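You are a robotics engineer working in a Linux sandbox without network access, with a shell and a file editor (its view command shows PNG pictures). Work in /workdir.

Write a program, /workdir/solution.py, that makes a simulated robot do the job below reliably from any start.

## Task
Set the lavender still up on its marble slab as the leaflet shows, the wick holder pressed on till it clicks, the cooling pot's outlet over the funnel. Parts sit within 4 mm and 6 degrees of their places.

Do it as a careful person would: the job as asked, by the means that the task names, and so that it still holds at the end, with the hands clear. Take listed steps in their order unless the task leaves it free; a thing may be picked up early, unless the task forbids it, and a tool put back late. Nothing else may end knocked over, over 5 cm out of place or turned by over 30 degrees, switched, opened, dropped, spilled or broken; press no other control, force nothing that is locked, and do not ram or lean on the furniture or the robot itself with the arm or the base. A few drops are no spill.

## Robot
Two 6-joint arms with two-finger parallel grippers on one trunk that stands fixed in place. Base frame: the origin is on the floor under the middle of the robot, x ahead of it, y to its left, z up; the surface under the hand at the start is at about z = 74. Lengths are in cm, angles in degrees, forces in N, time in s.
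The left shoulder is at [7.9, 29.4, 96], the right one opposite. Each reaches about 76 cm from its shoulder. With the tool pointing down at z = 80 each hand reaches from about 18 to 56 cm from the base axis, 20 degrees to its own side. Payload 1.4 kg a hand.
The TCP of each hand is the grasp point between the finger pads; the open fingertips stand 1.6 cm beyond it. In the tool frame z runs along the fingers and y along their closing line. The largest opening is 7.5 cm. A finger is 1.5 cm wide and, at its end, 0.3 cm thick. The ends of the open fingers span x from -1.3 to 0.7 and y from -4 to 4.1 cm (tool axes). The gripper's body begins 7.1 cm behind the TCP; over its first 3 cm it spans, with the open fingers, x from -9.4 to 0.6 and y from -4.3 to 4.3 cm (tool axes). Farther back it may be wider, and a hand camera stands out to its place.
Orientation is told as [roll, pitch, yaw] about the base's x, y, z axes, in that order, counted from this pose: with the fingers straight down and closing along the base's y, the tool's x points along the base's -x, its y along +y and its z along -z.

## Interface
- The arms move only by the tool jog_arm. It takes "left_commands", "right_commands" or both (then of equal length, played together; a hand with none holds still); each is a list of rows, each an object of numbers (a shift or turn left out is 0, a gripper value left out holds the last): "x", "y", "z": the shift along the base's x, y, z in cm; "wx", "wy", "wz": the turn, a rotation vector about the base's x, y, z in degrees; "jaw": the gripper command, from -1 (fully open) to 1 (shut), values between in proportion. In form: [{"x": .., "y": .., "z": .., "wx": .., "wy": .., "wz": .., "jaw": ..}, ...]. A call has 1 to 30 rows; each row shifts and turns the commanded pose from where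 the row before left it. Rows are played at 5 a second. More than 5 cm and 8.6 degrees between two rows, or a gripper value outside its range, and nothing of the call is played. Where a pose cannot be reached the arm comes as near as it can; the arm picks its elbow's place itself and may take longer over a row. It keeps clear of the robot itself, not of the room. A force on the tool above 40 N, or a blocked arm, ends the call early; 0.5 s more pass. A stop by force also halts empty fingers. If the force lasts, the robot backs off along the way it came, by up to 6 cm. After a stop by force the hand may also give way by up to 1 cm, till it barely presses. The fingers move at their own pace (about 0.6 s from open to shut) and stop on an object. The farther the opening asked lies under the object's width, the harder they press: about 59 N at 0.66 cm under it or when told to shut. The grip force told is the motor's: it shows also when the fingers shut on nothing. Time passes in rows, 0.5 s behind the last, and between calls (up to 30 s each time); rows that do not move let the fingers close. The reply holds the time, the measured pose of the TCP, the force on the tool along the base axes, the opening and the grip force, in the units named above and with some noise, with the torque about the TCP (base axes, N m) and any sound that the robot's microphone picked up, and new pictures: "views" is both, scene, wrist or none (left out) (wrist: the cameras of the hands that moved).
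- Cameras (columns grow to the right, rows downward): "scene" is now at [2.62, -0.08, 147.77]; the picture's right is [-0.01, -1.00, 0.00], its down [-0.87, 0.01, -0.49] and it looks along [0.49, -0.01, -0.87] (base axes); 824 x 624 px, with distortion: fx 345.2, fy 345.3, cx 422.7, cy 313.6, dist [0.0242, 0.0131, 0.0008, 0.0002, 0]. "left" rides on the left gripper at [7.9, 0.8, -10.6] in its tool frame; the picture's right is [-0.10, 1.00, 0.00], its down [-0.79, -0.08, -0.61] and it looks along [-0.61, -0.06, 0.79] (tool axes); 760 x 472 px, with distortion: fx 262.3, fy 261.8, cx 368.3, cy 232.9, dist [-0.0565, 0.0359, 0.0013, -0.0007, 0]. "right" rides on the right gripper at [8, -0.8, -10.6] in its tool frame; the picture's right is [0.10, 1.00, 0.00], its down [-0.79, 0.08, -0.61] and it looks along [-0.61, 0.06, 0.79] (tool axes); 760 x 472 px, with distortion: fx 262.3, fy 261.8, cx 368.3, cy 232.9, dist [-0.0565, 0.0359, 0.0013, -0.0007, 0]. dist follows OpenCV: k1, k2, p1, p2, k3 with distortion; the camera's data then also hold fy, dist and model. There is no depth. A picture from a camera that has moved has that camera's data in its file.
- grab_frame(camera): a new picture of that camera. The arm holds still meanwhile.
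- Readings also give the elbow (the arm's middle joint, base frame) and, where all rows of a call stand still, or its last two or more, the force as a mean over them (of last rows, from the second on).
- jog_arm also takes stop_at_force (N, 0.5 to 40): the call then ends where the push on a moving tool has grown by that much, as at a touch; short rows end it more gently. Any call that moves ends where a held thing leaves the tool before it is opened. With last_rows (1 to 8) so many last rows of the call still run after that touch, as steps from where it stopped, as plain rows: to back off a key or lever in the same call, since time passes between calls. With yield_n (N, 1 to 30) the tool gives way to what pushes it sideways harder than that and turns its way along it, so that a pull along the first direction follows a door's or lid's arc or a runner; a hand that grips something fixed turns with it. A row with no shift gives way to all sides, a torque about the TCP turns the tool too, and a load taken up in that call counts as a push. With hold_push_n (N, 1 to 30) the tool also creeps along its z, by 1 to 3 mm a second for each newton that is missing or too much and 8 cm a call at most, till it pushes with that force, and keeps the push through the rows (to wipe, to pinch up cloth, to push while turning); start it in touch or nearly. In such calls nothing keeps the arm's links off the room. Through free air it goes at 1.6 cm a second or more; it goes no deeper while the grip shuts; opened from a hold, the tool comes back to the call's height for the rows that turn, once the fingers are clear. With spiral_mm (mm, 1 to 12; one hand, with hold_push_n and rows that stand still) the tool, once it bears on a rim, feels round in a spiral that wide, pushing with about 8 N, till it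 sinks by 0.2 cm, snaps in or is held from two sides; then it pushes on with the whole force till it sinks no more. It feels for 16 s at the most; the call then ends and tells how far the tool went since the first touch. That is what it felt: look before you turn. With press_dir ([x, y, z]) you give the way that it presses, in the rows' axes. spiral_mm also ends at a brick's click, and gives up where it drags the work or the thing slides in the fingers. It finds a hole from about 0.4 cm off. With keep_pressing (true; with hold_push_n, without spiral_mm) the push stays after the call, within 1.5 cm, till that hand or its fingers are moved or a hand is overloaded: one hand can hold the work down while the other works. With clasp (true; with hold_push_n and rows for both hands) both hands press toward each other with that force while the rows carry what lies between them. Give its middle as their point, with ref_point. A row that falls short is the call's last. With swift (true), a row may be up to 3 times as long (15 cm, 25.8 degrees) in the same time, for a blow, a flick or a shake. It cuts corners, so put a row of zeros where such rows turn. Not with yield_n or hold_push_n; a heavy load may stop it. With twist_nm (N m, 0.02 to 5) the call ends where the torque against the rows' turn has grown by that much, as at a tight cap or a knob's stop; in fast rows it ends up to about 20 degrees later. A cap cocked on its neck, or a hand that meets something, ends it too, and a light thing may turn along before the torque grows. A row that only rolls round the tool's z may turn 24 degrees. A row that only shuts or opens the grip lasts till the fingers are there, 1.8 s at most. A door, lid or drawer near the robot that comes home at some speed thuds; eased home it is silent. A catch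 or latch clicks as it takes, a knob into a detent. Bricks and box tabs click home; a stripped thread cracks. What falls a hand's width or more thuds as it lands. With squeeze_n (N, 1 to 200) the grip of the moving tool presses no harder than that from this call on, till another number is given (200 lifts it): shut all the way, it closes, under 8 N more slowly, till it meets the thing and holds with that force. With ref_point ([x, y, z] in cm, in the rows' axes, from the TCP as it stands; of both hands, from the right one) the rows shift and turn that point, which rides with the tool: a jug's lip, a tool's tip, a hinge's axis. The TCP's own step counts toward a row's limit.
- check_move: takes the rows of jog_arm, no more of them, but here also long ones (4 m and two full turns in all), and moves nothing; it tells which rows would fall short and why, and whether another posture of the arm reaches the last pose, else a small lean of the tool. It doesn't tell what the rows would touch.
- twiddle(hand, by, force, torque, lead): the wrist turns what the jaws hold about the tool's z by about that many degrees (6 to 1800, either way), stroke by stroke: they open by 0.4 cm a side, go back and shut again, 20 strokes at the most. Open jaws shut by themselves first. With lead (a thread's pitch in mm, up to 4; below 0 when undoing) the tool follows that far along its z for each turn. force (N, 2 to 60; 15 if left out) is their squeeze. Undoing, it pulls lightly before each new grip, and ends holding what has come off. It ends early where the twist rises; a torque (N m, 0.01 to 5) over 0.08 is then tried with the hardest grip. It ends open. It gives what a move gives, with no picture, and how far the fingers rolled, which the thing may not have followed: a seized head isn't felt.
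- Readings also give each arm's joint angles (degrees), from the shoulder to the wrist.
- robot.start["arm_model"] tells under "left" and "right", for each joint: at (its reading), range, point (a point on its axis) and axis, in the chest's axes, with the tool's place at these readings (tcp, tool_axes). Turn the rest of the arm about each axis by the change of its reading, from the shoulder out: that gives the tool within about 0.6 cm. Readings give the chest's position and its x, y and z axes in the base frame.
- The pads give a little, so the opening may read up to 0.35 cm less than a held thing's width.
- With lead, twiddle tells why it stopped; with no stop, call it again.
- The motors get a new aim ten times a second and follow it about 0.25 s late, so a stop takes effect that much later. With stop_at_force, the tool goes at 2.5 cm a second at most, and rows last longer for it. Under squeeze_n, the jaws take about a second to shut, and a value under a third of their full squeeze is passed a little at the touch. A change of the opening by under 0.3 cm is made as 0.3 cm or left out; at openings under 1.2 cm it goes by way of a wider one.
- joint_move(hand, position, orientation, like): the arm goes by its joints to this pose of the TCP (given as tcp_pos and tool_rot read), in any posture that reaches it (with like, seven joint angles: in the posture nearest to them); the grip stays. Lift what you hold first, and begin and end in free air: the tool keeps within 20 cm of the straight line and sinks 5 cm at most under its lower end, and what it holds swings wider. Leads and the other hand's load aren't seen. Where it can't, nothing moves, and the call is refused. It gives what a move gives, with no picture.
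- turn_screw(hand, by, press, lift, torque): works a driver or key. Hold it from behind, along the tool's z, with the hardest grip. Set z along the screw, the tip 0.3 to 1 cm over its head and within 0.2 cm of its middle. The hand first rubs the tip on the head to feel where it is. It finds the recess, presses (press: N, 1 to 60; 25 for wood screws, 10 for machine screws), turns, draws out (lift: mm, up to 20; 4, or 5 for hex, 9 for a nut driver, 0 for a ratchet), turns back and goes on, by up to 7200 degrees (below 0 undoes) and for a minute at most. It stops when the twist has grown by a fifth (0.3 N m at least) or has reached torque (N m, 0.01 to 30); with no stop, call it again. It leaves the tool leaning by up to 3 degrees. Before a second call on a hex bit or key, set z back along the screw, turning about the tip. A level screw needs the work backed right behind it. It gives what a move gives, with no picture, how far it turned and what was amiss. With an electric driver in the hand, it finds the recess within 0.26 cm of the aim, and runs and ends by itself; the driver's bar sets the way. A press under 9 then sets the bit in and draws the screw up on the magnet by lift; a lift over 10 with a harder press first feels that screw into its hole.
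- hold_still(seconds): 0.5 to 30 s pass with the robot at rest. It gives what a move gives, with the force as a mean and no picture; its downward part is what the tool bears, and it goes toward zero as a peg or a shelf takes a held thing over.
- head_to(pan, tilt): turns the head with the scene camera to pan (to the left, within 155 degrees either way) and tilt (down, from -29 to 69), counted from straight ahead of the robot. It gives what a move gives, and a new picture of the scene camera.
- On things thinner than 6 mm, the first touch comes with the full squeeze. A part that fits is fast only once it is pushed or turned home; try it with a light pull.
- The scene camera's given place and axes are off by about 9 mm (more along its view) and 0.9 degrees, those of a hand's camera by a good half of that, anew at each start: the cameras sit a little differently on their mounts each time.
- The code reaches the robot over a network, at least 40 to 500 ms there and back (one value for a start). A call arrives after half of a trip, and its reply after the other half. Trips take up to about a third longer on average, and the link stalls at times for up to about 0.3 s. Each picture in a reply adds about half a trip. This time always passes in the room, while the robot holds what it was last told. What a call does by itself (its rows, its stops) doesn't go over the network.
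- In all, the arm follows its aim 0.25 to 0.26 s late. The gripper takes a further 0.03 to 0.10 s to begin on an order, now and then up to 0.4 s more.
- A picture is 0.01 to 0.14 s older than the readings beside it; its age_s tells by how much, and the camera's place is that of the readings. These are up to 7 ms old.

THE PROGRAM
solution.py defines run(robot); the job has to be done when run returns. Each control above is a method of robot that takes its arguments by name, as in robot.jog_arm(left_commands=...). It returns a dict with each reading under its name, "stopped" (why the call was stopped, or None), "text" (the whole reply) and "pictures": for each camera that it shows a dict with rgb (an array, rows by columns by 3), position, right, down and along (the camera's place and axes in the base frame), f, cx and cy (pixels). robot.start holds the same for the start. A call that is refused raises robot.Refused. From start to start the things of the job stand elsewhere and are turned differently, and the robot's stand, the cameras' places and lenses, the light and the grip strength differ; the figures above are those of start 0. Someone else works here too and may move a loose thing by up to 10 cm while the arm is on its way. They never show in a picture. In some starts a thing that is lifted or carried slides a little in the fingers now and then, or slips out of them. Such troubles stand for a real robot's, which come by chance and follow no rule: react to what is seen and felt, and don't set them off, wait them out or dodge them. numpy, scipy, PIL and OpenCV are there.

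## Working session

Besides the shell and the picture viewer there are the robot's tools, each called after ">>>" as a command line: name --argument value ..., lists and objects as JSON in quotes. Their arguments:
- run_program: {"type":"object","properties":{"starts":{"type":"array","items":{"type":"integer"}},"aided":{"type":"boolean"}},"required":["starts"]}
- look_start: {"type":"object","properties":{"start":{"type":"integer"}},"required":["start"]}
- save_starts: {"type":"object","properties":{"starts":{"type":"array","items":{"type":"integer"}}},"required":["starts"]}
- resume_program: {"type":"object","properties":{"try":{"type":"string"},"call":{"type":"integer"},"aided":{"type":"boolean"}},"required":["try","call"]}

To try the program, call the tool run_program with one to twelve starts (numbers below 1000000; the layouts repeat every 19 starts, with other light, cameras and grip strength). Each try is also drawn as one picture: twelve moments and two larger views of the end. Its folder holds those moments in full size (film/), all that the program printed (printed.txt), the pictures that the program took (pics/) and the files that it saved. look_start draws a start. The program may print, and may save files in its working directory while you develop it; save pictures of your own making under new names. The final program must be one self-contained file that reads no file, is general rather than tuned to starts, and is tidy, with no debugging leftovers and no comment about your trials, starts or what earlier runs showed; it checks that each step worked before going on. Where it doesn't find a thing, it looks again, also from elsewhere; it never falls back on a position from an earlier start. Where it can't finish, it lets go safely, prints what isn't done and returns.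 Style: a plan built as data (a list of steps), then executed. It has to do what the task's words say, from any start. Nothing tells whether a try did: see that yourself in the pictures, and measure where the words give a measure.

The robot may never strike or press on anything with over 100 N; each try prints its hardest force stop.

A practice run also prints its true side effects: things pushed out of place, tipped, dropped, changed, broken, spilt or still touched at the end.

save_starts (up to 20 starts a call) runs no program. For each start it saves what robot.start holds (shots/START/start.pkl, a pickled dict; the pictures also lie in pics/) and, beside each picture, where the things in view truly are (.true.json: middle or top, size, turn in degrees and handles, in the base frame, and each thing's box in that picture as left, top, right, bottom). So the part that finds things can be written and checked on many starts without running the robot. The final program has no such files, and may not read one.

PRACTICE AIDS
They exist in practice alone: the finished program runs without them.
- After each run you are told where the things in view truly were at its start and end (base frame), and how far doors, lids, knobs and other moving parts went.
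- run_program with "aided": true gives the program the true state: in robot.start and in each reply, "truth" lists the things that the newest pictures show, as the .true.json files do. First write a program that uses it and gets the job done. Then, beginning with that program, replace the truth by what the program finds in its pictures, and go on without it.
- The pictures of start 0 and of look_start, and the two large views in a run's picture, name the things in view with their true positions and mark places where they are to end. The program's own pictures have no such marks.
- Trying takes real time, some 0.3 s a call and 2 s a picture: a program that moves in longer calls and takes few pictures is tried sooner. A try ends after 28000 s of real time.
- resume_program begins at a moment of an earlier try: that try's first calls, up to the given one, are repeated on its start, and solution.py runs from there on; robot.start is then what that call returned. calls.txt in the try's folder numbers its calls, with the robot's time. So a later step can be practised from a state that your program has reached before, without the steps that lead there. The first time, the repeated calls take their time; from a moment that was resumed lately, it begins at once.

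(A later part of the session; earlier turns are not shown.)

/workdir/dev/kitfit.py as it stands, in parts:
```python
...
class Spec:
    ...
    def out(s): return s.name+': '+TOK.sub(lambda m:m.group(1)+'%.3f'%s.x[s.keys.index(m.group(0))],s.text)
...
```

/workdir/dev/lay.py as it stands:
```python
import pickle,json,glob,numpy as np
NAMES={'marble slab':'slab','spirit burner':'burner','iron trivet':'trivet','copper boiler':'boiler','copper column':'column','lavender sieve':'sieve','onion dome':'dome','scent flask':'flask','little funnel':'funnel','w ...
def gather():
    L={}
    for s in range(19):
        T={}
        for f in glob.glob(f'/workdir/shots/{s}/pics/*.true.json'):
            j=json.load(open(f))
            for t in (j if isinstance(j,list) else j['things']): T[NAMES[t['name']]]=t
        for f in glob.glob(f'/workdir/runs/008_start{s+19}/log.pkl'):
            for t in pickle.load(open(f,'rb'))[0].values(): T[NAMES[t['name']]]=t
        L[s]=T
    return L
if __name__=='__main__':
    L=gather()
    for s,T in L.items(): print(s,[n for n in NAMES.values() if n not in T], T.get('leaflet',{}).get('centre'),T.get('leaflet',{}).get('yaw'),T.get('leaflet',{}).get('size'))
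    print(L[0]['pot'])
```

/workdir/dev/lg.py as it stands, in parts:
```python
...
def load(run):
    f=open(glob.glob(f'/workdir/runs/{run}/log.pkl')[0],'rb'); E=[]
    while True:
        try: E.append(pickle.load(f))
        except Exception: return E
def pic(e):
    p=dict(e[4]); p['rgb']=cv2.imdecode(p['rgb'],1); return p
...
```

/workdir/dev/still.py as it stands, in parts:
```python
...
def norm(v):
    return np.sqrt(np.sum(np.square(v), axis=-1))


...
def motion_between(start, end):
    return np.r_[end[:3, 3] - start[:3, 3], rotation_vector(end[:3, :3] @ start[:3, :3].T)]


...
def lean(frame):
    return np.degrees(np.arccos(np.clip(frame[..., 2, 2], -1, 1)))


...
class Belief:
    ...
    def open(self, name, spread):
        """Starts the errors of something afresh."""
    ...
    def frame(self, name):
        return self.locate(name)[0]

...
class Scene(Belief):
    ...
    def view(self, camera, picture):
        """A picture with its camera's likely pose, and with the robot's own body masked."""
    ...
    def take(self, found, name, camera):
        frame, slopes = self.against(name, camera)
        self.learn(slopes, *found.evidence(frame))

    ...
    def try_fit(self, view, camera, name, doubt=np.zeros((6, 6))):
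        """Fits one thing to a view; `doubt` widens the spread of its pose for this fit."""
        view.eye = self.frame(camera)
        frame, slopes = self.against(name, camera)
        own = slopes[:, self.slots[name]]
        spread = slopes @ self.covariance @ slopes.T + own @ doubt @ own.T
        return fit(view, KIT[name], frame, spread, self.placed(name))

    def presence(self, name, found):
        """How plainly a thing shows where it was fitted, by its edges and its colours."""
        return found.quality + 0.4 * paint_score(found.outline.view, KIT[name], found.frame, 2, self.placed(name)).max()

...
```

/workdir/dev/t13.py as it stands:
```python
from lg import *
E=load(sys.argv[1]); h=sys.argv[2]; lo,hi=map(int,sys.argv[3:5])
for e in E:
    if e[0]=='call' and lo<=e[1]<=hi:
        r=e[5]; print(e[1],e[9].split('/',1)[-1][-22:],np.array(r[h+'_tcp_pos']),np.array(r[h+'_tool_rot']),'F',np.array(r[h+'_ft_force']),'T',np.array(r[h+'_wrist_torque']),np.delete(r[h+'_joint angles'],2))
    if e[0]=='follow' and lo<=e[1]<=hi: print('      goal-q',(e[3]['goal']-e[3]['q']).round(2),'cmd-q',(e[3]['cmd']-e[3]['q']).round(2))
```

View /workdir/pics/a.png

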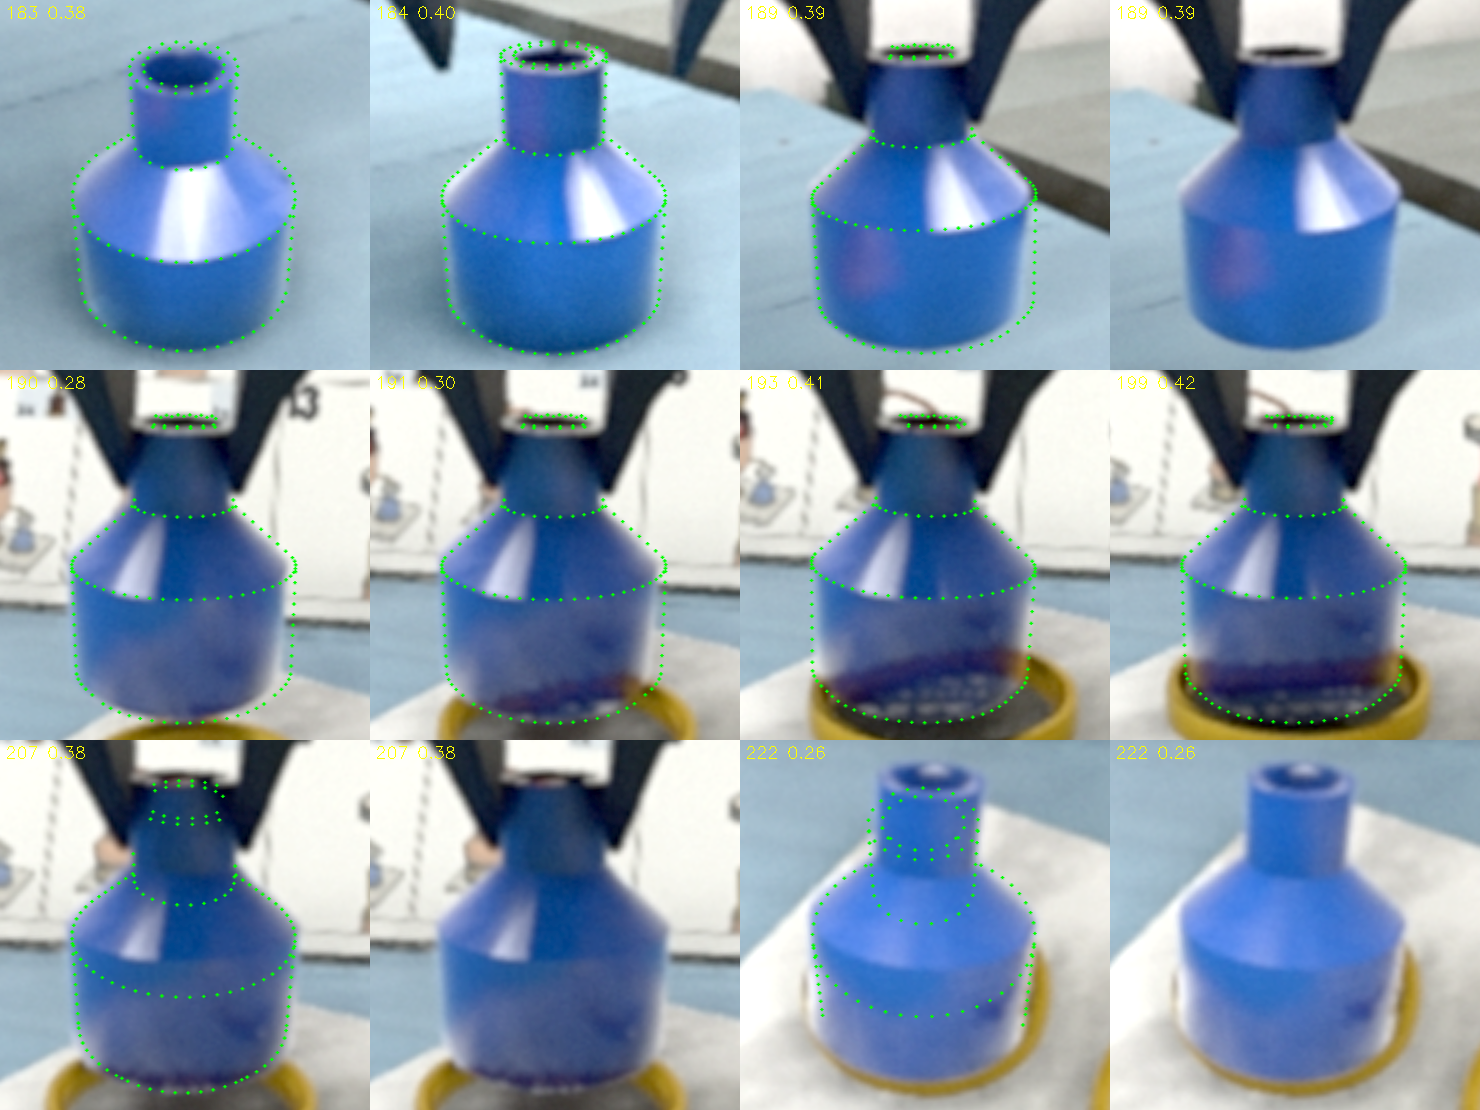

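```bash
cd /workdir/dev && export OMP_NUM_THREADS=1 OPENBLAS_NUM_THREADS=1; cat > t14.py <<'EOF'
from lg import *
import still as S
from multiprocessing import Pool
def one(run):
    E=load(run); out=[]
    for e in E:
        if e[0]!='see' or not e[6] or e[2] not in e[9]: continue
        _,n,step,cam,p,before,doubts,Q,F,T,stack=e
        if 'place' not in stack and 'watch' not in stack: continue
        sc=pickle.loads(before); v=sc.view(cam,pic(e))
        for other in sc.things:
            if other!=step and other in Q and Q[other][0]>.3 and Q[other][1]<30:
                f=sc.try_fit(v,cam,other)
                if f: sc.take(f,other,cam)
        a=sc.try_fit(v,cam,step); b=sc.try_fit(v,cam,step,doubts[step])
        if not a or not b: continue
        m=motion_between(sc.frame(step),b.frame)
        out.append((run,n,step,stack.split('/')[-3],a.quality,a.surprise,b.quality,b.surprise,lean(sc.frame(step)),lean(a.frame),lean(b.frame),T[step].get('tilt'),np.degrees(norm(m[3:5])),norm(m[:3]),sc.presence(step,a),sc.presence(step,b)))
    return out
if __name__=='__main__':
    with Pool(2) as p: R=sum(p.map(one,sys.argv[1:]),[])
    pickle.dump(R,open('t14.pkl','wb'))
    print(len(R))
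    for r in R:
        if r[6]-r[4]>.03 or abs(r[8]-r[11])>2.5: print('%s %d %-8s %-6s q %.2f/%2.0f -> %.2f/%2.0f lean prior %.0f a %.0f b %.0f TRUE %d | moved %.0f deg %.2f | pres %.2f %.2f'%r)
EOF
time python t14.py 013_start0 013_start1 013_start3 013_start5
```

```text
350
013_start0 33 burner   lower  q 0.69/ 2 -> 0.76/ 0 lean prior 1 a 1 b 1 TRUE 1 | moved 1 deg 0.17 | pres 0.91 0.98
013_start0 50 wick holder pick   q 0.55/ 4 -> 0.60/ 1 lean prior 0 a 0 b 1 TRUE 0 | moved 1 deg 0.28 | pres 0.72 0.77
013_start0 52 wick holder lower  q 0.61/ 0 -> 0.65/ 0 lean prior 0 a 1 b 1 TRUE 0 | moved 1 deg 0.07 | pres 0.69 0.73
013_start0 155 flask    lower  q 0.54/ 0 -> 0.59/ 0 lean prior 0 a 0 b 1 TRUE 1 | moved 1 deg 0.12 | pres 0.76 0.81
013_start0 160 flask    lower  q 0.49/ 0 -> 0.56/ 0 lean prior 0 a 0 b 1 TRUE 1 | moved 2 deg 0.11 | pres 0.70 0.77
013_start0 174 funnel   place  q 0.66/ 0 -> 0.70/ 0 lean prior 0 a 0 b 1 TRUE 0 | moved 1 deg 0.11 | pres 0.82 0.86
013_start0 214 coil     carry  q 0.54/ 1 -> 0.58/ 0 lean prior 0 a 0 b 1 TRUE 1 | moved 1 deg 0.08 | pres 0.79 0.83
013_start0 223 coil     lower  q 0.53/ 0 -> 0.64/ 0 lean prior 0 a 0 b 1 TRUE 0 | moved 1 deg 0.23 | pres 0.70 0.80
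013_start0 232 pipe     pick   q 0.51/ 1 -> 0.55/ 0 lean prior 0 a 1 b 1 TRUE 0 | moved 1 deg 0.24 | pres 0.90 0.93
013_start0 233 pipe     carry  q 0.53/ 0 -> 0.58/ 0 lean prior 1 a 1 b 0 TRUE 1 | moved 1 deg 0.03 | pres 0.89 0.92
013_start0 234 pipe     lower  q 0.49/ 0 -> 0.54/ 0 lean prior 1 a 1 b 2 TRUE 1 | moved 1 deg 0.10 | pres 0.85 0.83
013_start0 240 pipe     place  q 0.49/ 1 -> 0.52/ 0 lean prior 0 a 0 b 1 TRUE 0 | moved 1 deg 0.09 | pres 0.78 0.89
013_start0 247 thermometer pick   q 0.55/ 3 -> 0.71/ 1 lean prior 1 a 1 b 1 TRUE 1 | moved 1 deg 0.22 | pres 0.62 0.78
013_start0 254 thermometer lower  q 0.68/ 1 -> 0.74/ 0 lean prior 0 a 1 b 1 TRUE 1 | moved 1 deg 0.06 | pres 0.79 0.85
013_start1 35 burner   lower  q 0.59/ 0 -> 0.66/ 0 lean prior 0 a 1 b 1 TRUE 1 | moved 1 deg 0.13 | pres 0.88 0.96
013_start1 38 burner   place  q 0.58/ 1 -> 0.62/ 0 lean prior 0 a 0 b 0 TRUE 0 | moved 0 deg 0.11 | pres 0.84 0.87
013_start1 47 wick holder carry  q 0.54/ 0 -> 0.60/ 0 lean prior 0 a 0 b 2 TRUE 1 | moved 2 deg 0.07 | pres 0.55 0.63
013_start1 48 wick holder lower  q 0.60/ 0 -> 0.63/ 0 lean prior 1 a 1 b 1 TRUE 3 | moved 2 deg 0.03 | pres 0.85 0.89
013_start1 51 wick holder lower  q 0.64/ 0 -> 0.65/ 0 lean prior 0 a 1 b 2 TRUE 3 | moved 2 deg 0.03 | pres 0.89 0.90
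013_start1 94 column   carry  q 0.44/ 1 -> 0.48/ 0 lean prior 0 a 1 b 1 TRUE 0 | moved 1 deg 0.07 | pres 0.70 0.73
013_start1 113 sieve    lower  q 0.69/ 0 -> 0.72/ 0 lean prior 0 a 1 b 1 TRUE 1 | moved 1 deg 0.02 | pres 1.08 1.11
013_start1 137 flask    carry  q 0.56/ 1 -> 0.60/ 0 lean prior 0 a 1 b 1 TRUE 1 | moved 1 deg 0.12 | pres 0.78 0.82
013_start1 139 flask    lower  q 0.49/ 1 -> 0.54/ 0 lean prior 0 a 0 b 0 TRUE 0 | moved 0 deg 0.15 | pres 0.70 0.76
013_start1 148 funnel   pick   q 0.60/ 2 -> 0.63/ 0 lean prior 0 a 0 b 1 TRUE 0 | moved 1 deg 0.15 | pres 0.62 0.66
013_start1 152 funnel   lower  q 0.14/ 0 -> 0.50/ 3 lean prior 1 a 1 b 14 TRUE 12 | moved 14 deg 0.53 | pres 0.15 0.49
013_start1 189 coil     carry  q 0.52/ 1 -> 0.55/ 0 lean prior 0 a 0 b 1 TRUE 0 | moved 1 deg 0.10 | pres 0.67 0.70
013_start1 195 coil     lower  q 0.54/ 0 -> 0.62/ 0 lean prior 0 a 0 b 1 TRUE 0 | moved 1 deg 0.25 | pres 0.72 0.80
013_start1 210 pipe     lower  q 0.57/ 0 -> 0.63/ 0 lean prior 0 a 0 b 0 TRUE 1 | moved 0 deg 0.14 | pres 0.97 0.63
013_start1 214 pipe     place  q 0.47/ 0 -> 0.56/ 0 lean prior 0 a 0 b 1 TRUE 0 | moved 1 deg 0.11 | pres 0.47 0.56
013_start1 227 thermometer place  q 0.49/ 0 -> 0.56/ 0 lean prior 0 a 0 b 1 TRUE 0 | moved 1 deg 0.06 | pres 0.63 0.70
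013_start3 61 wick holder place  q 0.51/ 1 -> 0.59/ 0 lean prior 0 a 0 b 1 TRUE 0 | moved 1 deg 0.17 | pres 0.69 0.77
013_start3 120 sieve    lower  q 0.53/ 1 -> 0.61/ 0 lean prior 0 a 1 b 1 TRUE 0 | moved 1 deg 0.10 | pres 0.92 1.00
013_start3 122 sieve    place  q 0.54/ 1 -> 0.62/ 0 lean prior 0 a 0 b 1 TRUE 0 | moved 1 deg 0.17 | pres 0.94 1.02
013_start3 129 dome     pick   q 0.49/ 9 -> 0.53/ 2 lean prior 0 a 0 b 1 TRUE 0 | moved 1 deg 0.26 | pres 0.86 0.90
013_start3 149 flask    lower  q 0.30/ 0 -> 0.41/ 1 lean prior 0 a 0 b 9 TRUE 0 | moved 9 deg 0.62 | pres 0.54 0.65
013_start3 154 flask    lower  q 0.33/ 0 -> 0.35/ 1 lean prior 0 a 0 b 8 TRUE 9 | moved 8 deg 0.79 | pres 0.49 0.52
013_start3 157 flask    lower  q 0.35/ 0 -> 0.38/ 1 lean prior 1 a 1 b 9 TRUE 9 | moved 9 deg 0.78 | pres 0.53 0.56
013_start3 159 flask    lower  q 0.33/ 0 -> 0.40/ 1 lean prior 1 a 1 b 3 TRUE 9 | moved 2 deg 0.31 | pres 0.49 0.58
013_start3 162 flask    place  q 0.26/ 3 -> 0.40/ 2 lean prior 0 a 0 b 3 TRUE 8 | moved 3 deg 0.43 | pres 0.42 0.57
013_start5 30 burner   carry  q 0.53/ 1 -> 0.58/ 1 lean prior 0 a 0 b 1 TRUE 0 | moved 1 deg 0.18 | pres 0.79 0.83
013_start5 34 burner   lower  q 0.53/ 0 -> 0.58/ 1 lean prior 0 a 0 b 1 TRUE 0 | moved 1 deg 0.23 | pres 0.77 0.80
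013_start5 50 burner   lower  q 0.58/ 0 -> 0.61/ 0 lean prior 0 a 0 b 1 TRUE 1 | moved 1 deg 0.15 | pres 0.80 0.84
013_start5 66 burner   lower  q 0.54/ 0 -> 0.65/ 1 lean prior 0 a 0 b 2 TRUE 1 | moved 1 deg 0.27 | pres 0.77 0.92
013_start5 70 burner   place  q 0.49/ 2 -> 0.55/ 1 lean prior 0 a 0 b 1 TRUE 0 | moved 1 deg 0.24 | pres 0.70 0.76
013_start5 76 wick holder pick   q 0.38/ 0 -> 0.42/ 0 lean prior 0 a 0 b 3 TRUE 0 | moved 2 deg 0.16 | pres 0.61 0.63
013_start5 78 wick holder lower  q 0.35/ 0 -> 0.43/ 0 lean prior 0 a 0 b 3 TRUE 1 | moved 3 deg 0.08 | pres 0.38 0.47
013_start5 88 wick holder place  q 0.59/ 0 -> 0.64/ 0 lean prior 0 a 0 b 1 TRUE 1 | moved 1 deg 0.09 | pres 0.78 0.83
013_start5 95 trivet   carry  q 0.30/ 1 -> 0.38/ 1 lean prior 0 a 0 b 1 TRUE 1 | moved 1 deg 0.18 | pres 0.65 0.73
013_start5 141 sieve    pick   q 0.38/ 1 -> 0.47/ 1 lean prior 0 a 1 b 1 TRUE 0 | moved 2 deg 0.29 | pres 0.78 0.86
013_start5 150 sieve    lower  q 0.64/ 0 -> 0.69/ 0 lean prior 0 a 0 b 1 TRUE 1 | moved 0 deg 0.04 | pres 1.03 1.08
013_start5 152 sieve    place  q 0.54/ 1 -> 0.62/ 0 lean prior 0 a 0 b 1 TRUE 0 | moved 1 deg 0.13 | pres 0.94 1.02
013_start5 177 dome     place  q 0.50/12 -> 0.58/ 4 lean prior 0 a 0 b 0 TRUE 0 | moved 0 deg 0.64 | pres 0.54 0.62
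013_start5 189 flask    pick   q 0.29/ 1 -> 0.39/ 1 lean prior 0 a 1 b 4 TRUE 1 | moved 4 deg 0.16 | pres 0.61 0.70
013_start5 190 flask    carry  q 0.28/ 0 -> 0.33/ 1 lean prior 0 a 0 b 1 TRUE 4 | moved 1 deg 0.27 | pres 0.54 0.59
013_start5 191 flask    lower  q 0.30/ 0 -> 0.34/ 0 lean prior 0 a 0 b 1 TRUE 4 | moved 1 deg 0.13 | pres 0.54 0.58
013_start5 193 flask    lower  q 0.30/ 0 -> 0.41/ 1 lean prior 1 a 1 b 2 TRUE 5 | moved 2 deg 0.20 | pres 0.52 0.63
013_start5 196 flask    lower  q 0.36/ 0 -> 0.40/ 2 lean prior 0 a 0 b 4 TRUE 4 | moved 4 deg 0.63 | pres 0.59 0.64
013_start5 199 flask    lower  q 0.42/ 0 -> 0.44/ 0 lean prior 1 a 1 b 1 TRUE 4 | moved 1 deg 0.04 | pres 0.64 0.67
013_start5 202 flask    lower  q 0.37/ 0 -> 0.39/ 0 lean prior 0 a 0 b 0 TRUE 4 | moved 0 deg 0.02 | pres 0.60 0.62
013_start5 207 flask    lower  q 0.27/ 1 -> 0.38/ 4 lean prior 0 a 0 b 16 TRUE 2 | moved 15 deg 1.33 | pres 0.53 0.66
013_start5 210 flask    lower  q 0.26/ 1 -> 0.36/ 2 lean prior 0 a 0 b 10 TRUE 14 | moved 10 deg 0.94 | pres 0.60 0.67
013_start5 213 flask    lower  q 0.28/ 0 -> 0.40/ 2 lean prior 0 a 0 b 10 TRUE 4 | moved 10 deg 0.92 | pres 0.58 0.72
013_start5 218 flask    lower  q 0.26/ 0 -> 0.30/ 1 lean prior 1 a 1 b 3 TRUE 13 | moved 4 deg 0.50 | pres 0.60 0.62
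013_start5 222 flask    place  q 0.19/ 2 -> 0.26/ 1 lean prior 0 a 0 b 3 TRUE 17 | moved 3 deg 0.31 | pres 0.51 0.55
013_start5 230 funnel   carry  q 0.30/ 1 -> 0.38/ 0 lean prior 0 a 1 b 2 TRUE 1 | moved 2 deg 0.12 | pres 0.34 0.41
013_start5 231 funnel   lower  q 0.32/ 1 -> 0.36/ 0 lean prior 3 a 3 b 4 TRUE 6 | moved 2 deg 0.10 | pres 0.30 0.34
013_start5 235 funnel   lower  q 0.09/ 0 -> 0.40/ 4 lean prior 3 a 3 b 14 TRUE 11 | moved 17 deg 0.70 | pres 0.15 0.44
013_start5 251 funnel   lower  q 0.44/ 0 -> 0.22/ 6 lean prior 4 a 4 b 7 TRUE 7 | moved 11 deg 1.26 | pres 0.25 0.19
013_start5 254 funnel   lower  q 0.47/ 0 -> 0.16/ 6 lean prior 0 a 0 b 6 TRUE 3 | moved 6 deg 1.23 | pres 0.30 0.15
013_start5 259 funnel   lower  q 0.44/ 0 -> 0.24/ 6 lean prior 4 a 4 b 7 TRUE 7 | moved 11 deg 1.25 | pres 0.25 0.22
013_start5 267 funnel   lower  q 0.43/ 0 -> 0.15/ 5 lean prior 3 a 3 b 6 TRUE 7 | moved 9 deg 1.21 | pres 0.23 0.13
013_start5 270 funnel   lower  q 0.46/ 0 -> 0.15/ 8 lean prior 0 a 0 b 8 TRUE 3 | moved 8 deg 1.40 | pres 0.28 0.15
013_start5 275 funnel   lower  q 0.43/ 0 -> 0.09/10 lean prior 4 a 4 b 15 TRUE 7 | moved 11 deg 1.62 | pres 0.24 0.21
013_start5 285 funnel   lower  q 0.48/ 0 -> 0.48/ 0 lean prior 0 a 1 b 1 TRUE 3 | moved 1 deg 0.04 | pres 0.47 0.47
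013_start5 287 funnel   place  q 0.45/ 6 -> 0.50/ 1 lean prior 0 a 0 b 1 TRUE 0 | moved 1 deg 0.25 | pres 0.51 0.57
013_start5 293 funnel   pick   q 0.32/ 1 -> 0.36/ 0 lean prior 1 a 2 b 2 TRUE 0 | moved 2 deg 0.05 | pres 0.37 0.41
013_start5 294 funnel   carry  q 0.29/ 1 -> 0.33/ 0 lean prior 0 a 1 b 2 TRUE 1 | moved 2 deg 0.13 | pres 0.30 0.35
013_start5 316 funnel   place  q 0.08/ 0 -> 0.06/10 lean prior 0 a 0 b 9 TRUE 58 | moved 10 deg 0.83 | pres 0.03 0.09
013_start5 330 funnel   pick   q 0.64/ 1 -> 0.77/ 0 lean prior 58 a 59 b 61 TRUE 58 | moved 3 deg 0.15 | pres 1.02 1.16
013_start5 331 funnel   carry  q 0.72/ 0 -> 0.71/ 0 lean prior 0 a 0 b 0 TRUE 4 | moved 0 deg 0.10 | pres 0.65 0.65
013_start5 332 funnel   lower  q 0.70/ 0 -> 0.69/ 0 lean prior 0 a 0 b 0 TRUE 4 | moved 0 deg 0.06 | pres 0.62 0.62
013_start5 334 funnel   lower  q 0.65/ 0 -> 0.67/ 0 lean prior 3 a 3 b 3 TRUE 6 | moved 0 deg 0.01 | pres 0.57 0.59
013_start5 337 funnel   lower  q 0.64/ 0 -> 0.13/ 9 lean prior 1 a 1 b 12 TRUE 4 | moved 11 deg 1.58 | pres 0.55 0.21
013_start5 339 funnel   lower  q 0.68/ 0 -> 0.66/ 0 lean prior 3 a 3 b 3 TRUE 6 | moved 0 deg 0.07 | pres 0.60 0.59
013_start5 342 funnel   lower  q 0.64/ 0 -> 0.36/ 3 lean prior 1 a 1 b 4 TRUE 4 | moved 4 deg 0.98 | pres 0.54 0.31
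013_start5 345 funnel   lower  q 0.71/ 0 -> 0.72/ 0 lean prior 1 a 1 b 1 TRUE 5 | moved 0 deg 0.07 | pres 0.64 0.65
013_start5 348 funnel   place  q 0.29/11 -> 0.49/ 3 lean prior 0 a 1 b 1 TRUE 0 | moved 1 deg 0.57 | pres 0.39 0.57
013_start5 357 funnel   pick   q 0.34/ 1 -> 0.38/ 0 lean prior 1 a 1 b 2 TRUE 0 | moved 2 deg 0.13 | pres 0.39 0.43
013_start5 371 funnel   lower  q 0.22/ 0 -> 0.37/ 0 lean prior 0 a 0 b 3 TRUE 2 | moved 4 deg 0.26 | pres 0.25 0.40
013_start5 379 funnel   lower  q 0.33/ 0 -> 0.36/ 0 lean prior 2 a 1 b 1 TRUE 3 | moved 1 deg 0.02 | pres 0.29 0.32
013_start5 384 funnel   lower  q 0.12/ 1 -> 0.29/ 1 lean prior 2 a 1 b 5 TRUE 1 | moved 7 deg 0.29 | pres 0.09 0.26
013_start5 387 funnel   lower  q 0.31/ 0 -> 0.18/ 7 lean prior 0 a 1 b 6 TRUE 4 | moved 7 deg 1.34 | pres 0.20 0.22
013_start5 401 funnel   carry  q 0.34/ 3 -> 0.41/ 0 lean prior 0 a 1 b 2 TRUE 2 | moved 2 deg 0.21 | pres 0.36 0.43
013_start5 443 funnel   lower  q 0.43/ 0 -> 0.47/ 0 lean prior 0 a 0 b 1 TRUE 1 | moved 1 deg 0.09 | pres 0.46 0.49
013_start5 520 funnel   lower  q 0.43/ 0 -> 0.47/ 0 lean prior 0 a 0 b 1 TRUE 1 | moved 1 deg 0.04 | pres 0.45 0.48
real	1m25.342s
user	2m10.322s
sys	0m2.304s
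```

```bash
cd /workdir/dev && export OMP_NUM_THREADS=1 OPENBLAS_NUM_THREADS=1; for r in 0 1 3 5; do python lg.py 013_start$r | grep PLAN | awk '{printf "%s/%s/%s/%s ", $2,$(NF-4),$(NF-2),$NF}'; echo; done; python t13.py 013_start5 left 161 181; python - <<'EOF'
from lg import *
E=load('013_start5')
for e in E:
    if e[0]=='call' and 'reach' in e[5]['text']: print(e[1],[l for l in e[5]['text'].split('\n') if 'reach' in l])
EOF
cat feas.py
```

```text
burner/left/0.9/15 wick/left/1.1/15 trivet/left/0.9/15 boiler/left/1.2/15 column/left/1.4/25 sieve/left/1.1/25 dome/left/1.2/35 flask/right/0.7/0 flask/right/0.7/15 funnel/right/0.9/0 pedestal/right/1.1/25 pot/right/1.5/15 coil/right/1.2/25 pipe/right/3.0/42 thermometer/right/1.5/42 
burner/left/1.1/25 wick/left/1.4/25 trivet/left/1.0/25 boiler/left/1.4/35 column/left/1.5/35 sieve/left/1.4/35 dome/left/1.4/42 flask/right/0.7/15 funnel/right/0.8/15 pedestal/right/1.0/25 pot/right/1.1/15 coil/right/1.2/25 pipe/right/3.6/54 thermometer/right/2.0/47 
burner/left/1.8/25 wick/left/1.0/15 trivet/left/0.8/15 boiler/left/1.1/15 column/left/1.4/25 sieve/left/1.1/25 dome/left/1.2/35 flask/right/1.4/42 funnel/right/1.5/42 funnel/right/2.1/30 funnel/right/3.5/30 funnel/right/3.5/30 funnel/right/1.5/42 funnel/right/4.1/30 funnel/right/3.7/30 
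burner/right/0.9/15 wick/right/1.4/25 trivet/right/0.9/15 boiler/right/1.5/35 column/left/2.9/56 sieve/right/1.1/25 dome/left/2.9/61 flask/right/1.3/42 funnel/right/1.2/25 funnel/right/1.0/25 funnel/left/2.0/50 funnel/right/1.0/25 
161 place/carry/go/travel [ 45.87 -22.23 101.53] [  1.1 -58.4 -53.1] F [-5.3  8.5 -3.5] T [-0.03 -0.03 -0.09] [52.9 52.8 37.5 31.3 90.9 -0.1]
      goal-q [-0.14 -0.09  0.06  0.31  0.18  0.25] cmd-q [ 0.25  1.16 -1.63  0.2   1.02  1.13]
162 place/lower/glide [ 46.2  -22.19  98.71] [  0.2 -58.3 -52. ] F [ 6.3 -8.9  1. ] T [0.1  0.02 0.03] [52.5 51.5 46.3 23.9 90.6  0.3]
      goal-q [ 0.05 -0.21  0.67  0.09  0.09 -0.04] cmd-q [-0.31 -3.27  1.12 -2.38 -0.74  0.87]
163 place/lower/trim/trim [ 46.33 -21.83  98.65] [ -0.2 -58.6 -49.7] F [ 6.  -8.5  1.3] T [ 0.09  0.05 -0.09] [52.6 50.4 48.7 22.4 92.3  1.5]
      goal-q [-0.04  0.03  0.32  0.06  0.17 -0.08] cmd-q [-0.13 -3.01  0.77 -2.41  1.04  0.83]
164 place/lower/trim/trim [ 46.36 -21.86  98.45] [  1.4 -58.4 -51.4] F [-3.4  3.4 -0.9] T [-0.04  0.03  0.05] [52.7 50.7 48.3 22.6 92.5  0.7]
      goal-q [-0.11  0.44 -0.29  0.44 -0.24 -0.06] cmd-q [-0.2   1.71 -1.96  0.46 -0.01 -0.98]
165 place/lower/trim/trim [ 46.25 -21.67  97.58] [  1.5 -57.1 -51.5] F [-1.2  1.6  0.2] T [-0.06 -0.03  0.01] [52.7 51.1 48.7 23.  92.5  0.6]
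      goal-q [ 0.03 -0.06  0.1  -0.23  0.02  0.04] cmd-q [-0.07  1.21  0.55 -0.2   0.26 -0.19]
166 place/lower/trim/trim [ 46.65 -22.16  99.45] [  1.  -59.7 -51. ] F [ 0.3  0.1 -3.6] T [-0.01  0.09  0.03] [52.6 51.1 46.3 23.  92.4  0.8]
      goal-q [ 0.05 -0.54  1.89 -0.33  0.09 -0.18] cmd-q [-0.04 -3.58  0.22 -2.81  0.32 -0.42]
167 place/lower/glide [ 46.4  -21.96  97.75] [  0.3 -59.2 -51.9] F [ 3.6 -5.2 -1.5] T [0.05 0.05 0.08] [52.3 50.  51.8 19.  90.7  0.2]
      goal-q [-0.08  0.4   0.33  0.28  0.13  0.13] cmd-q [-0.45 -2.65  0.78 -2.19 -0.71 -0.79]
168 place/lower/glide [ 46.44 -22.18  97.53] [ -0.2 -59.7 -51.7] F [-0.4 -0.9  2.2] T [ 0.13 -0.02  0.01] [52.3 50.2 52.3 17.8 90.3  0.3]
      goal-q [-0.13  0.11  0.48  0.86  0.03  0.04] cmd-q [-0.5   1.37  0.93 -1.61 -0.81  0.95]
169 place/glide [ 46.58 -22.28 101.03] [ -0.1 -60.1 -51.8] F [-6.5  8.4 -4.2] T [-0.09 -0.03  0.01] [52.3 51.8 41.7 26.5 90.3  0.2]
      goal-q [ 0.04 -0.17  0.51  0.06  0.02  0.08] cmd-q [-0.05  1.09 -1.16  0.05 -0.19  0.3 ]
170 place/lower/glide [ 46.43 -21.85  98.69] [ -0.3 -58.7 -51.2] F [ 5.8 -9.2  0.6] T [ 0.05  0.01 -0.01] [52.1 50.4 48.5 22.3 90.5  0.5]
      goal-q [ 0.04  0.23 -0.08  0.54 -0.12 -0.12] cmd-q [-0.33 -2.82  0.38 -1.93  0.73  0.79]
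171 place/lower/trim/trim [ 46.26 -21.7   97.81] [  1.2 -57.6 -53. ] F [ 0.1 -0.4  1.9] T [-0.05  0.03  0.04] [52.2 50.7 49.2 22.5 90.5 -0.4]
      goal-q [-0.11  0.36 -0.54  0.31 -0.07  0.22] cmd-q [-0.21  1.63 -0.09  0.34  0.15 -0.7 ]
172 place/lower/trim/trim [ 46.39 -21.76  98.05] [  1.8 -57.9 -53.8] F [-5.3  5.6 -2.7] T [-0.04  0.03  0.07] [52.2 50.9 48.5 22.7 90.4 -0.9]
      goal-q [ 0.06  0.15 -0.31  0.11  0.13  0.14] cmd-q [-0.03  1.42 -1.98  0.13  0.35 -0.78]
173 place/lower/glide [ 46.52 -21.84  97.35] [ -0.1 -58.7 -51.2] F [ 6.2 -7.6  0.9] T [ 0.08  0.07 -0.05] [52.1 50.4 51.7 19.2 90.6  0.5]
      goal-q [-0.01  0.16  0.53 -0.02 -0.1  -0.13] cmd-q [-0.37 -2.89  0.98 -2.49  0.75  0.78]
174 place/lower/glide [ 46.48 -21.87  97.32] [ -0.4 -58.8 -51.2] F [ 4.9 -7.3  0.1] T [0.07 0.04 0.  ] [52.1 50.3 52.  19.  90.4  0.5]
      goal-q [-0.   -0.06  1.01 -0.52  0.18 -0.01] cmd-q [-0.37 -3.11  1.46 -3.   -0.66  0.09]
175 place/release/push [ 46.45 -21.82  97.08] [ -0.4 -58.7 -51.3] F [ 3.6 -5.6  0.1] T [ 0.06 -0.06  0.01] [52.1 50.2 52.7 18.5 90.4  0.4]
176 ce/release/set_opening [ 46.39 -21.87  96.98] [  0.  -58.5 -51.6] F [-1.3  1.  -0.2] T [ 0.   -0.01  0.05] [52.2 50.3 52.5 18.7 90.5  0.3]
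177 place/release/glide [ 46.37 -21.9  100.97] [  0.4 -55.2 -52.1] F [-1.4  1.   0.4] T [-0.06 -0.04  0.03] [52.3 63.2 16.1 45.5 90.6  0.1]
      goal-q [ -0.05  -9.76  20.05 -13.61  -0.01   0.23] cmd-q [ -0.14  -8.07  18.78 -12.43  -0.22   0.33]
178 pick/park/go/catch_up [ 46.01 -21.39  96.68] [  0.1 -51.6 -51.8] F [ 6.3 -7.6  1.4] T [0.05 0.04 0.  ] [52.2 57.5 35.1 35.8 90.4  0.3]
179 pick/park/go/travel [ 29.04  -3.08 147.36] [-134.2  -62.2   75.2] F [1.3 0.4 0.6] T [0.08 0.04 0.04] [51.1  1.  46.2 23.8 85.9 22.1]
180 pick/park/go/travel [ 46.38  23.14 123.88] [-26.8 -62.   20.7] F [-0.6 -0.5  2.1] T [-0.05 -0.08  0.05] [ 7.8 -2.2 68.1 48.8 88.9 13. ]
181 pick/park/go/travel [ 24.96  47.95 100.11] [ 0.1 -0.1 39.6] F [ 0.7 -1.3  1.6] T [-0.02 -0.07  0.07] [-42.8   7.2  92.1  80.6  90.   -3.2]
      goal-q [-0.13  0.22  0.02 -0.13 -0.09  0.27] cmd-q [-0.49  1.17  0.72  0.9   0.75 -0.64]
176 ["left hand out of reach, approached as far as the arm can: row 1 (row 1: the arm can't take that pose from this posture; short by 0.0 cm and 3.0 degrees)"]
from kitfit import *
from lay import gather
from multiprocessing import Pool
import time
L=gather()
PARK={h:LINKAGES[h].solve(pose([25,48*s,100],aim(40.*s,0.))) for h,s in SIDES.items()}
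def frames(T):
    W={n:truth_frame(n,t) for n,t in T.items() if n!='leaflet'}; W['pipe rest']=raised(W['pipe'],-.6)
    if 'leaflet' in T: t=T['leaflet']; W['leaflet']=standing((*t['centre'][:2],74),t['yaw'])@pose((0,-9.65,0))
    else: W['leaflet']=standing((max(66,apply(W['slab'],KIT['slab'].skin)[:,0].max()+8),0,74),-90)
    return W
def job(s):
    W=frames(L[s]); out=f'{s:2}'; t0=time.time()
    for st in PLAN:
        part=KIT[st.part]; G=W[st.onto]@pose(st.seat); G[:3,:3]=W['slab'][:3,:3]; best=(np.inf,); can=''
        for h in SIDES:
            o='left' if h=='right' else 'right'; c,r=LINKAGES[o].spheres(PARK[o],7.5); other=(c[-13:],r[-13:])
            for g in part.grips:
                P=PITCHES[PITCHES<=g.steepest]; tools=g.tools(AZIMUTHS[None],P[:,None]+0*AZIMUTHS)
                c1=awkwardness(Room(LINKAGES[h],[(KIT[n],F) for n,F in W.items()],other,g.opening),W[st.part]@tools,(0,1.5,4),0)
                c2=awkwardness(Room(LINKAGES[h],[(KIT[n],G if n==st.part else F) for n,F in W.items()],other,g.opening),G@tools,(0,1.5,st.depth+2.5),0)
                c=np.min([c1+np.roll(c2,k,1) for k in range(0,36,max(1,part.period//10))],0)+(P[:,None]/50)**2
                i,j=np.unravel_index(c.argmin(),c.shape)
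                if c[i,j]<best[0]: best=(c[i,j],h,P[i])
                if np.isfinite(c1).any(): can+=h[0]
                if np.isfinite(c2).any(): can+=h[0].upper()
        out+=f' {st.part[:3]}:'+(f'{best[1][0]}{best[2]:.0f}/{best[0]:.1f}' if np.isfinite(best[0]) else 'X'+''.join(sorted(set(can))))
        W[st.part]=G
    return out+f' {time.time()-t0:.0f}s'
if __name__=='__main__':
  with Pool(2) as p:
    for r in p.imap(job,range(19)): print(r,flush=True)
```

```bash
cd /workdir/dev && export OMP_NUM_THREADS=1 OPENBLAS_NUM_THREADS=1; python - <<'EOF'
from lg import *
import os,collections
for run in sorted(os.listdir('../runs')):
    if not os.path.exists(f'../runs/{run}/log.pkl'): continue
    try: E=load(run)
    except Exception as x: print(run,x); continue
    for e in E:
        if e[0]=='call':
            ex=[l for l in e[5]['text'].split('\n') if not re.match(r'(time|left_|right_|chest|head pan|picture|left joints|right joints|stops so far|heard|$)',l)]
            if ex: print(run,e[1],e[3],ex[0][:220],[k for k in e[5] if not re.match('left_|right_|chest|head|time|text',k)])
E=load('013_start5')
for e in E:
    if e[0]=='call' and e[1] in(174,175,176,177,178): print(e[1],e[4],'\n',e[5]['text'])
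EOF
```

```text
010_start0 48 jog_arm stopped in row 6 (left hand): the held thing left the tool; the commanded pose is now the measured one ['stopped', "left joints allow a turn about the tool's z of", 'stopped in row 6 (left hand)']
010_start1 47 jog_arm stopped in row 1 (left hand): the force on the tool passed its limit at 40 N (the readings are from after the stop); the commanded pose is now the measured one ['stopped', "left joints allow a turn about the tool's z of", 'stops so far', 'stopped in row 1 (left hand)']
010_start4 43 jog_arm stopped in row 1 (left hand): the force on the tool passed its limit at 40 N (the readings are from after the stop); the commanded pose is now the measured one ['stopped', "left joints allow a turn about the tool's z of", 'stops so far', 'stopped in row 1 (left hand)']
012_start0 161 jog_arm stopped in row 8 (right hand): the held thing left the tool; the commanded pose is now the measured one ['stopped', "right joints allow a turn about the tool's z of", 'stopped in row 8 (right hand)']
012_start1 51 jog_arm stopped in row 4 (left hand): the force on the tool passed its limit at 40 N (the readings are from after the stop); the commanded pose is now the measured one ['stopped', "left joints allow a turn about the tool's z of", 'heard', 'stops so far', 'stopped in row 4 (left hand)']
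012_start3 43 jog_arm stopped in row 4 (left hand): the force on the tool passed its limit at 40 N (the readings are from after the stop); the commanded pose is now the measured one ['stopped', "left joints allow a turn about the tool's z of", 'heard', 'stops so far', 'stopped in row 4 (left hand)']
013_start1 57 jog_arm stopped in row 4 (left hand): the arm was blocked; the commanded pose is now the measured one ['stopped', "left joints allow a turn about the tool's z of", 'heard', 'stops so far', 'stopped in row 4 (left hand)']
013_start5 176 jog_arm left hand out of reach, approached as far as the arm can: row 1 (row 1: the arm can't take that pose from this posture; short by 0.0 cm and 3.0 degrees) ['stopped', 'left hand out of reach, approached as far as the arm can', "left joints allow a turn about the tool's z of"]
174 {'left_commands': [{'x': -0.19732630506140936, 'y': -0.22563519142922672, 'z': 0.2984567311153654, 'wx': -0.3961913609679884, 'wy': -0.31754642766873525, 'wz': -1.3786352243216287}, {'x': -0.11439073090834029, 'y': -0.043274848812387745, 'z': -0.20119533240223575, 'wx': -0.008717459622149466, 'wy': 0.198857920032595, 'wz': -0.434954149875611}, {'x': -0.00804419377323029, 'y': 0.01413300227404335, 'z': -0.08632654200998502, 'wx': 0.04598088837221142, 'wy': 0.02206261095584877, 'wz': -0.02472111787619008}, {'z': 0.0}]} 
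 time: 371.9
left_tcp_pos: [46.48, -21.87, 97.32]
left_tool_rot: [-0.4, -58.8, -51.2]
left_ft_force: [4.9, -7.3, 0.1]
left_wrist_torque: [0.07, 0.04, 0.0]
left_gripper_width: 2.27
left_grasp_force: 51.7
left_joint angles: [52.1, 50.3, 0.0, 52.0, 19.0, 90.4, 0.5]
left_elbow: [19.71, 12.4, 112.92]
right_tcp_pos: [24.7, -47.81, 99.99]
right_tool_rot: [0.3, 0.4, -40.0]
right_ft_force: [1.5, -1.3, -0.3]
right_wrist_torque: [-0.08, -0.06, -0.07]
right_gripper_width: 3.28
right_grasp_force: 0.0
right_joint angles: [-43.3, 7.0, 0.0, 92.7, 80.7, 89.7, -3.2]
right_elbow: [9.8, -33.62, 122.18]
left joints allow a turn about the tool's z of: [120.0, -110.0]
chest position: [-0.01, 0.02, 96.0]
chest axes: [[1.0, 0.0, 0.0], [0.0, 1.0, 0.0], [0.0, 0.0, 1.0]]
head pan, tilt: [-0.1, 57.0]
175 {'left_commands': [{'x': -0.06957920079525337, 'y': 0.04462262885906654, 'z': -0.2641418945079579, 'wx': 0.3750912366084178, 'wy': 0.4473698098370827, 'wz': -0.011013098254457225}, {'x': -0.07096617448404174, 'y': 0.046384764511579135, 'z': -0.2629020185707134, 'wx': 0.37512639892787963, 'wy': 0.44750734769378003, 'wz': -0.009828706482910444}, {'x': -0.07234390650906164, 'y': 0.04813547014398978, 'z': -0.2616411613029612, 'wx': 0.37516894403291867, 'wy': 0.447635532573145, 'wz': -0.008643492689457759}, {'z': 0.0}]} 
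 time: 373.3
left_tcp_pos: [46.45, -21.82, 97.08]
left_tool_rot: [-0.4, -58.7, -51.3]
left_ft_force: [3.6, -5.6, 0.1]
left_wrist_torque: [0.06, -0.06, 0.01]
left_gripper_width: 2.27
left_grasp_force: 52.4
left_joint angles: [52.1, 50.2, 0.0, 52.7, 18.5, 90.4, 0.4]
left_elbow: [19.71, 12.4, 112.92]
right_tcp_pos: [24.69, -47.8, 99.99]
right_tool_rot: [0.3, 0.4, -40.0]
right_ft_force: [2.1, -1.1, -0.2]
right_wrist_torque: [-0.07, -0.03, -0.03]
right_gripper_width: 3.28
right_grasp_force: 0.0
right_joint angles: [-43.3, 7.0, 0.0, 92.7, 80.7, 89.7, -3.3]
right_elbow: [9.8, -33.62, 122.18]
left joints allow a turn about the tool's z of: [120.0, -110.0]
chest position: [-0.01, 0.02, 96.0]
chest axes: [[1.0, 0.0, 0.0], [0.0, 1.0, 0.0], [0.0, 0.0, 1.0]]
head pan, tilt: [-0.1, 57.0]
176 {'left_commands': [{'jaw': -0.15200000000000014}]} 
 time: 374.7
left_tcp_pos: [46.39, -21.87, 96.98]
left_tool_rot: [0.0, -58.5, -51.6]
left_ft_force: [-1.3, 1.0, -0.2]
left_mean force: [-0.74, 1.01, -0.69]
left_wrist_torque: [0.0, -0.01, 0.05]
left_gripper_width: 4.27
left_grasp_force: 0.1
left_joint angles: [52.2, 50.3, 0.0, 52.5, 18.7, 90.5, 0.3]
left_elbow: [19.71, 12.4, 112.92]
left hand out of reach, approached as far as the arm can: row 1 (row 1: the arm can't take that pose from this posture; short by 0.0 cm and 3.0 degrees)
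right_tcp_pos: [24.69, -47.8, 100.0]
right_tool_rot: [0.3, 0.4, -40.0]
right_ft_force: [0.5, -0.9, 0.5]
right_mean force: [1.66, -1.14, 0.06]
right_wrist_torque: [-0.07, 0.02, -0.02]
right_gripper_width: 3.28
right_grasp_force: 0.1
right_joint angles: [-43.3, 7.0, 0.0, 92.7, 80.8, 89.7, -3.3]
right_elbow: [9.8, -33.62, 122.18]
left joints allow a turn about the tool's z of: [120.0, -120.0]
chest position: [-0.01, 0.02, 96.0]
chest axes: [[1.0, 0.0, 0.0], [0.0, 1.0, 0.0], [0.0, 0.0, 1.0]]
head pan, tilt: [-0.1, 57.0]
177 {'left_commands': [{'x': -0.17160159329447566, 'y': -0.07570636511877638, 'z': -3.0265524170046376, 'wx': 4.26329689929708, 'wy': 2.347802288508549, 'wz': 0.062149760889309215}, {'x': 0.006987264956961781, 'y': -0.00897880375954685, 'z': 1.123257940029717, 'wx': 0.0011228535995922613, 'wy': 0.0008750738028672764, 'wz': -1.335515026447795e-07}, {'x': 0.005333683091059527, 'y': -0.006853952893557391, 'z': 1.11868103540219, 'wx': 0.0036105702316057645, 'wy': 0.002811042122512061, 'wz': -1.332948496648948e-07}, {'x': 0.00897571949854381, 'y': -0.011533912871179552, 'z': 0.7813012864625932, 'wx': 0.004950283249390318, 'wy': 0.003853244320357835, 'wz': -9.309733661812821e-08}, {'x': -0.0059466758375492645, 'y': 0.007641419057918597, 'z': 0.3310745864430231, 'wx': 0.002117350285118176, 'wy': 0.0016481222002985305, 'wz': -3.987557488172298e-08}, {'z': 0.0}, {'z': 0.0}], 'views': 'wrist'} 
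 time: 376.7
left_tcp_pos: [46.37, -21.9, 100.97]
left_tool_rot: [0.4, -55.2, -52.1]
left_ft_force: [-1.4, 1.0, 0.4]
left_mean force: [-1.52, 2.06, 0.58]
left_wrist_torque: [-0.06, -0.04, 0.03]
left_gripper_width: 4.27
left_grasp_force: 0.2
left_joint angles: [52.3, 63.2, 0.0, 16.1, 45.5, 90.6, 0.1]
left_elbow: [21.62, 9.8, 107.89]
right_tcp_pos: [24.68, -47.8, 100.0]
right_tool_rot: [0.3, 0.4, -40.0]
right_ft_force: [0.7, -0.3, 0.1]
right_mean force: [1.29, -0.76, 0.02]
right_wrist_torque: [-0.07, -0.02, -0.02]
right_gripper_width: 3.28
right_grasp_force: 0.0
right_joint angles: [-43.3, 7.0, 0.0, 92.7, 80.8, 89.7, -3.3]
right_elbow: [9.8, -33.62, 122.18]
left joints allow a turn about the tool's z of: [0.0, 0.0]
chest position: [-0.01, 0.02, 96.0]
chest axes: [[1.0, 0.0, 0.0], [0.0, 1.0, 0.0], [0.0, 0.0, 1.0]]
head pan, tilt: [-0.1, 57.0]
178 {'hand': 'left', 'position': [46.46302051138567, -21.90397407157849, 100.19266578309939], 'orientation': [-0.3321565236153846, -56.91199981889948, -51.352954042238565], 'like': [52.1095612654439, 54.55272314840242, 0.0, 36.17858903770211, 32.356578417328095, 90.301757170788, 0.41304923510366814]} 
 time: 378.6
left_tcp_pos: [46.01, -21.39, 96.68]
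left_tool_rot: [0.1, -51.6, -51.8]
left_ft_force: [6.3, -7.6, 1.4]
left_wrist_torque: [0.05, 0.04, 0.0]
left_gripper_width: 4.27
left_grasp_force: 0.1
left_joint angles: [52.2, 57.5, 0.0, 35.1, 35.8, 90.4, 0.3]
left_elbow: [20.91, 10.81, 110.21]
right_tcp_pos: [24.68, -47.79, 100.0]
right_tool_rot: [0.3, 0.4, -40.0]
right_ft_force: [1.5, -1.1, -0.4]
right_wrist_torque: [-0.1, 0.0, -0.03]
right_gripper_width: 3.28
right_grasp_force: 0.0
right_joint angles: [-43.3, 7.0, 0.0, 92.7, 80.8, 89.7, -3.3]
right_elbow: [9.8, -33.62, 122.18]
chest position: [-0.01, 0.02, 96.0]
chest axes: [[1.0, 0.0, 0.0], [0.0, 1.0, 0.0], [0.0, 0.0, 1.0]]
head pan, tilt: [-0.1, 57.0]
```

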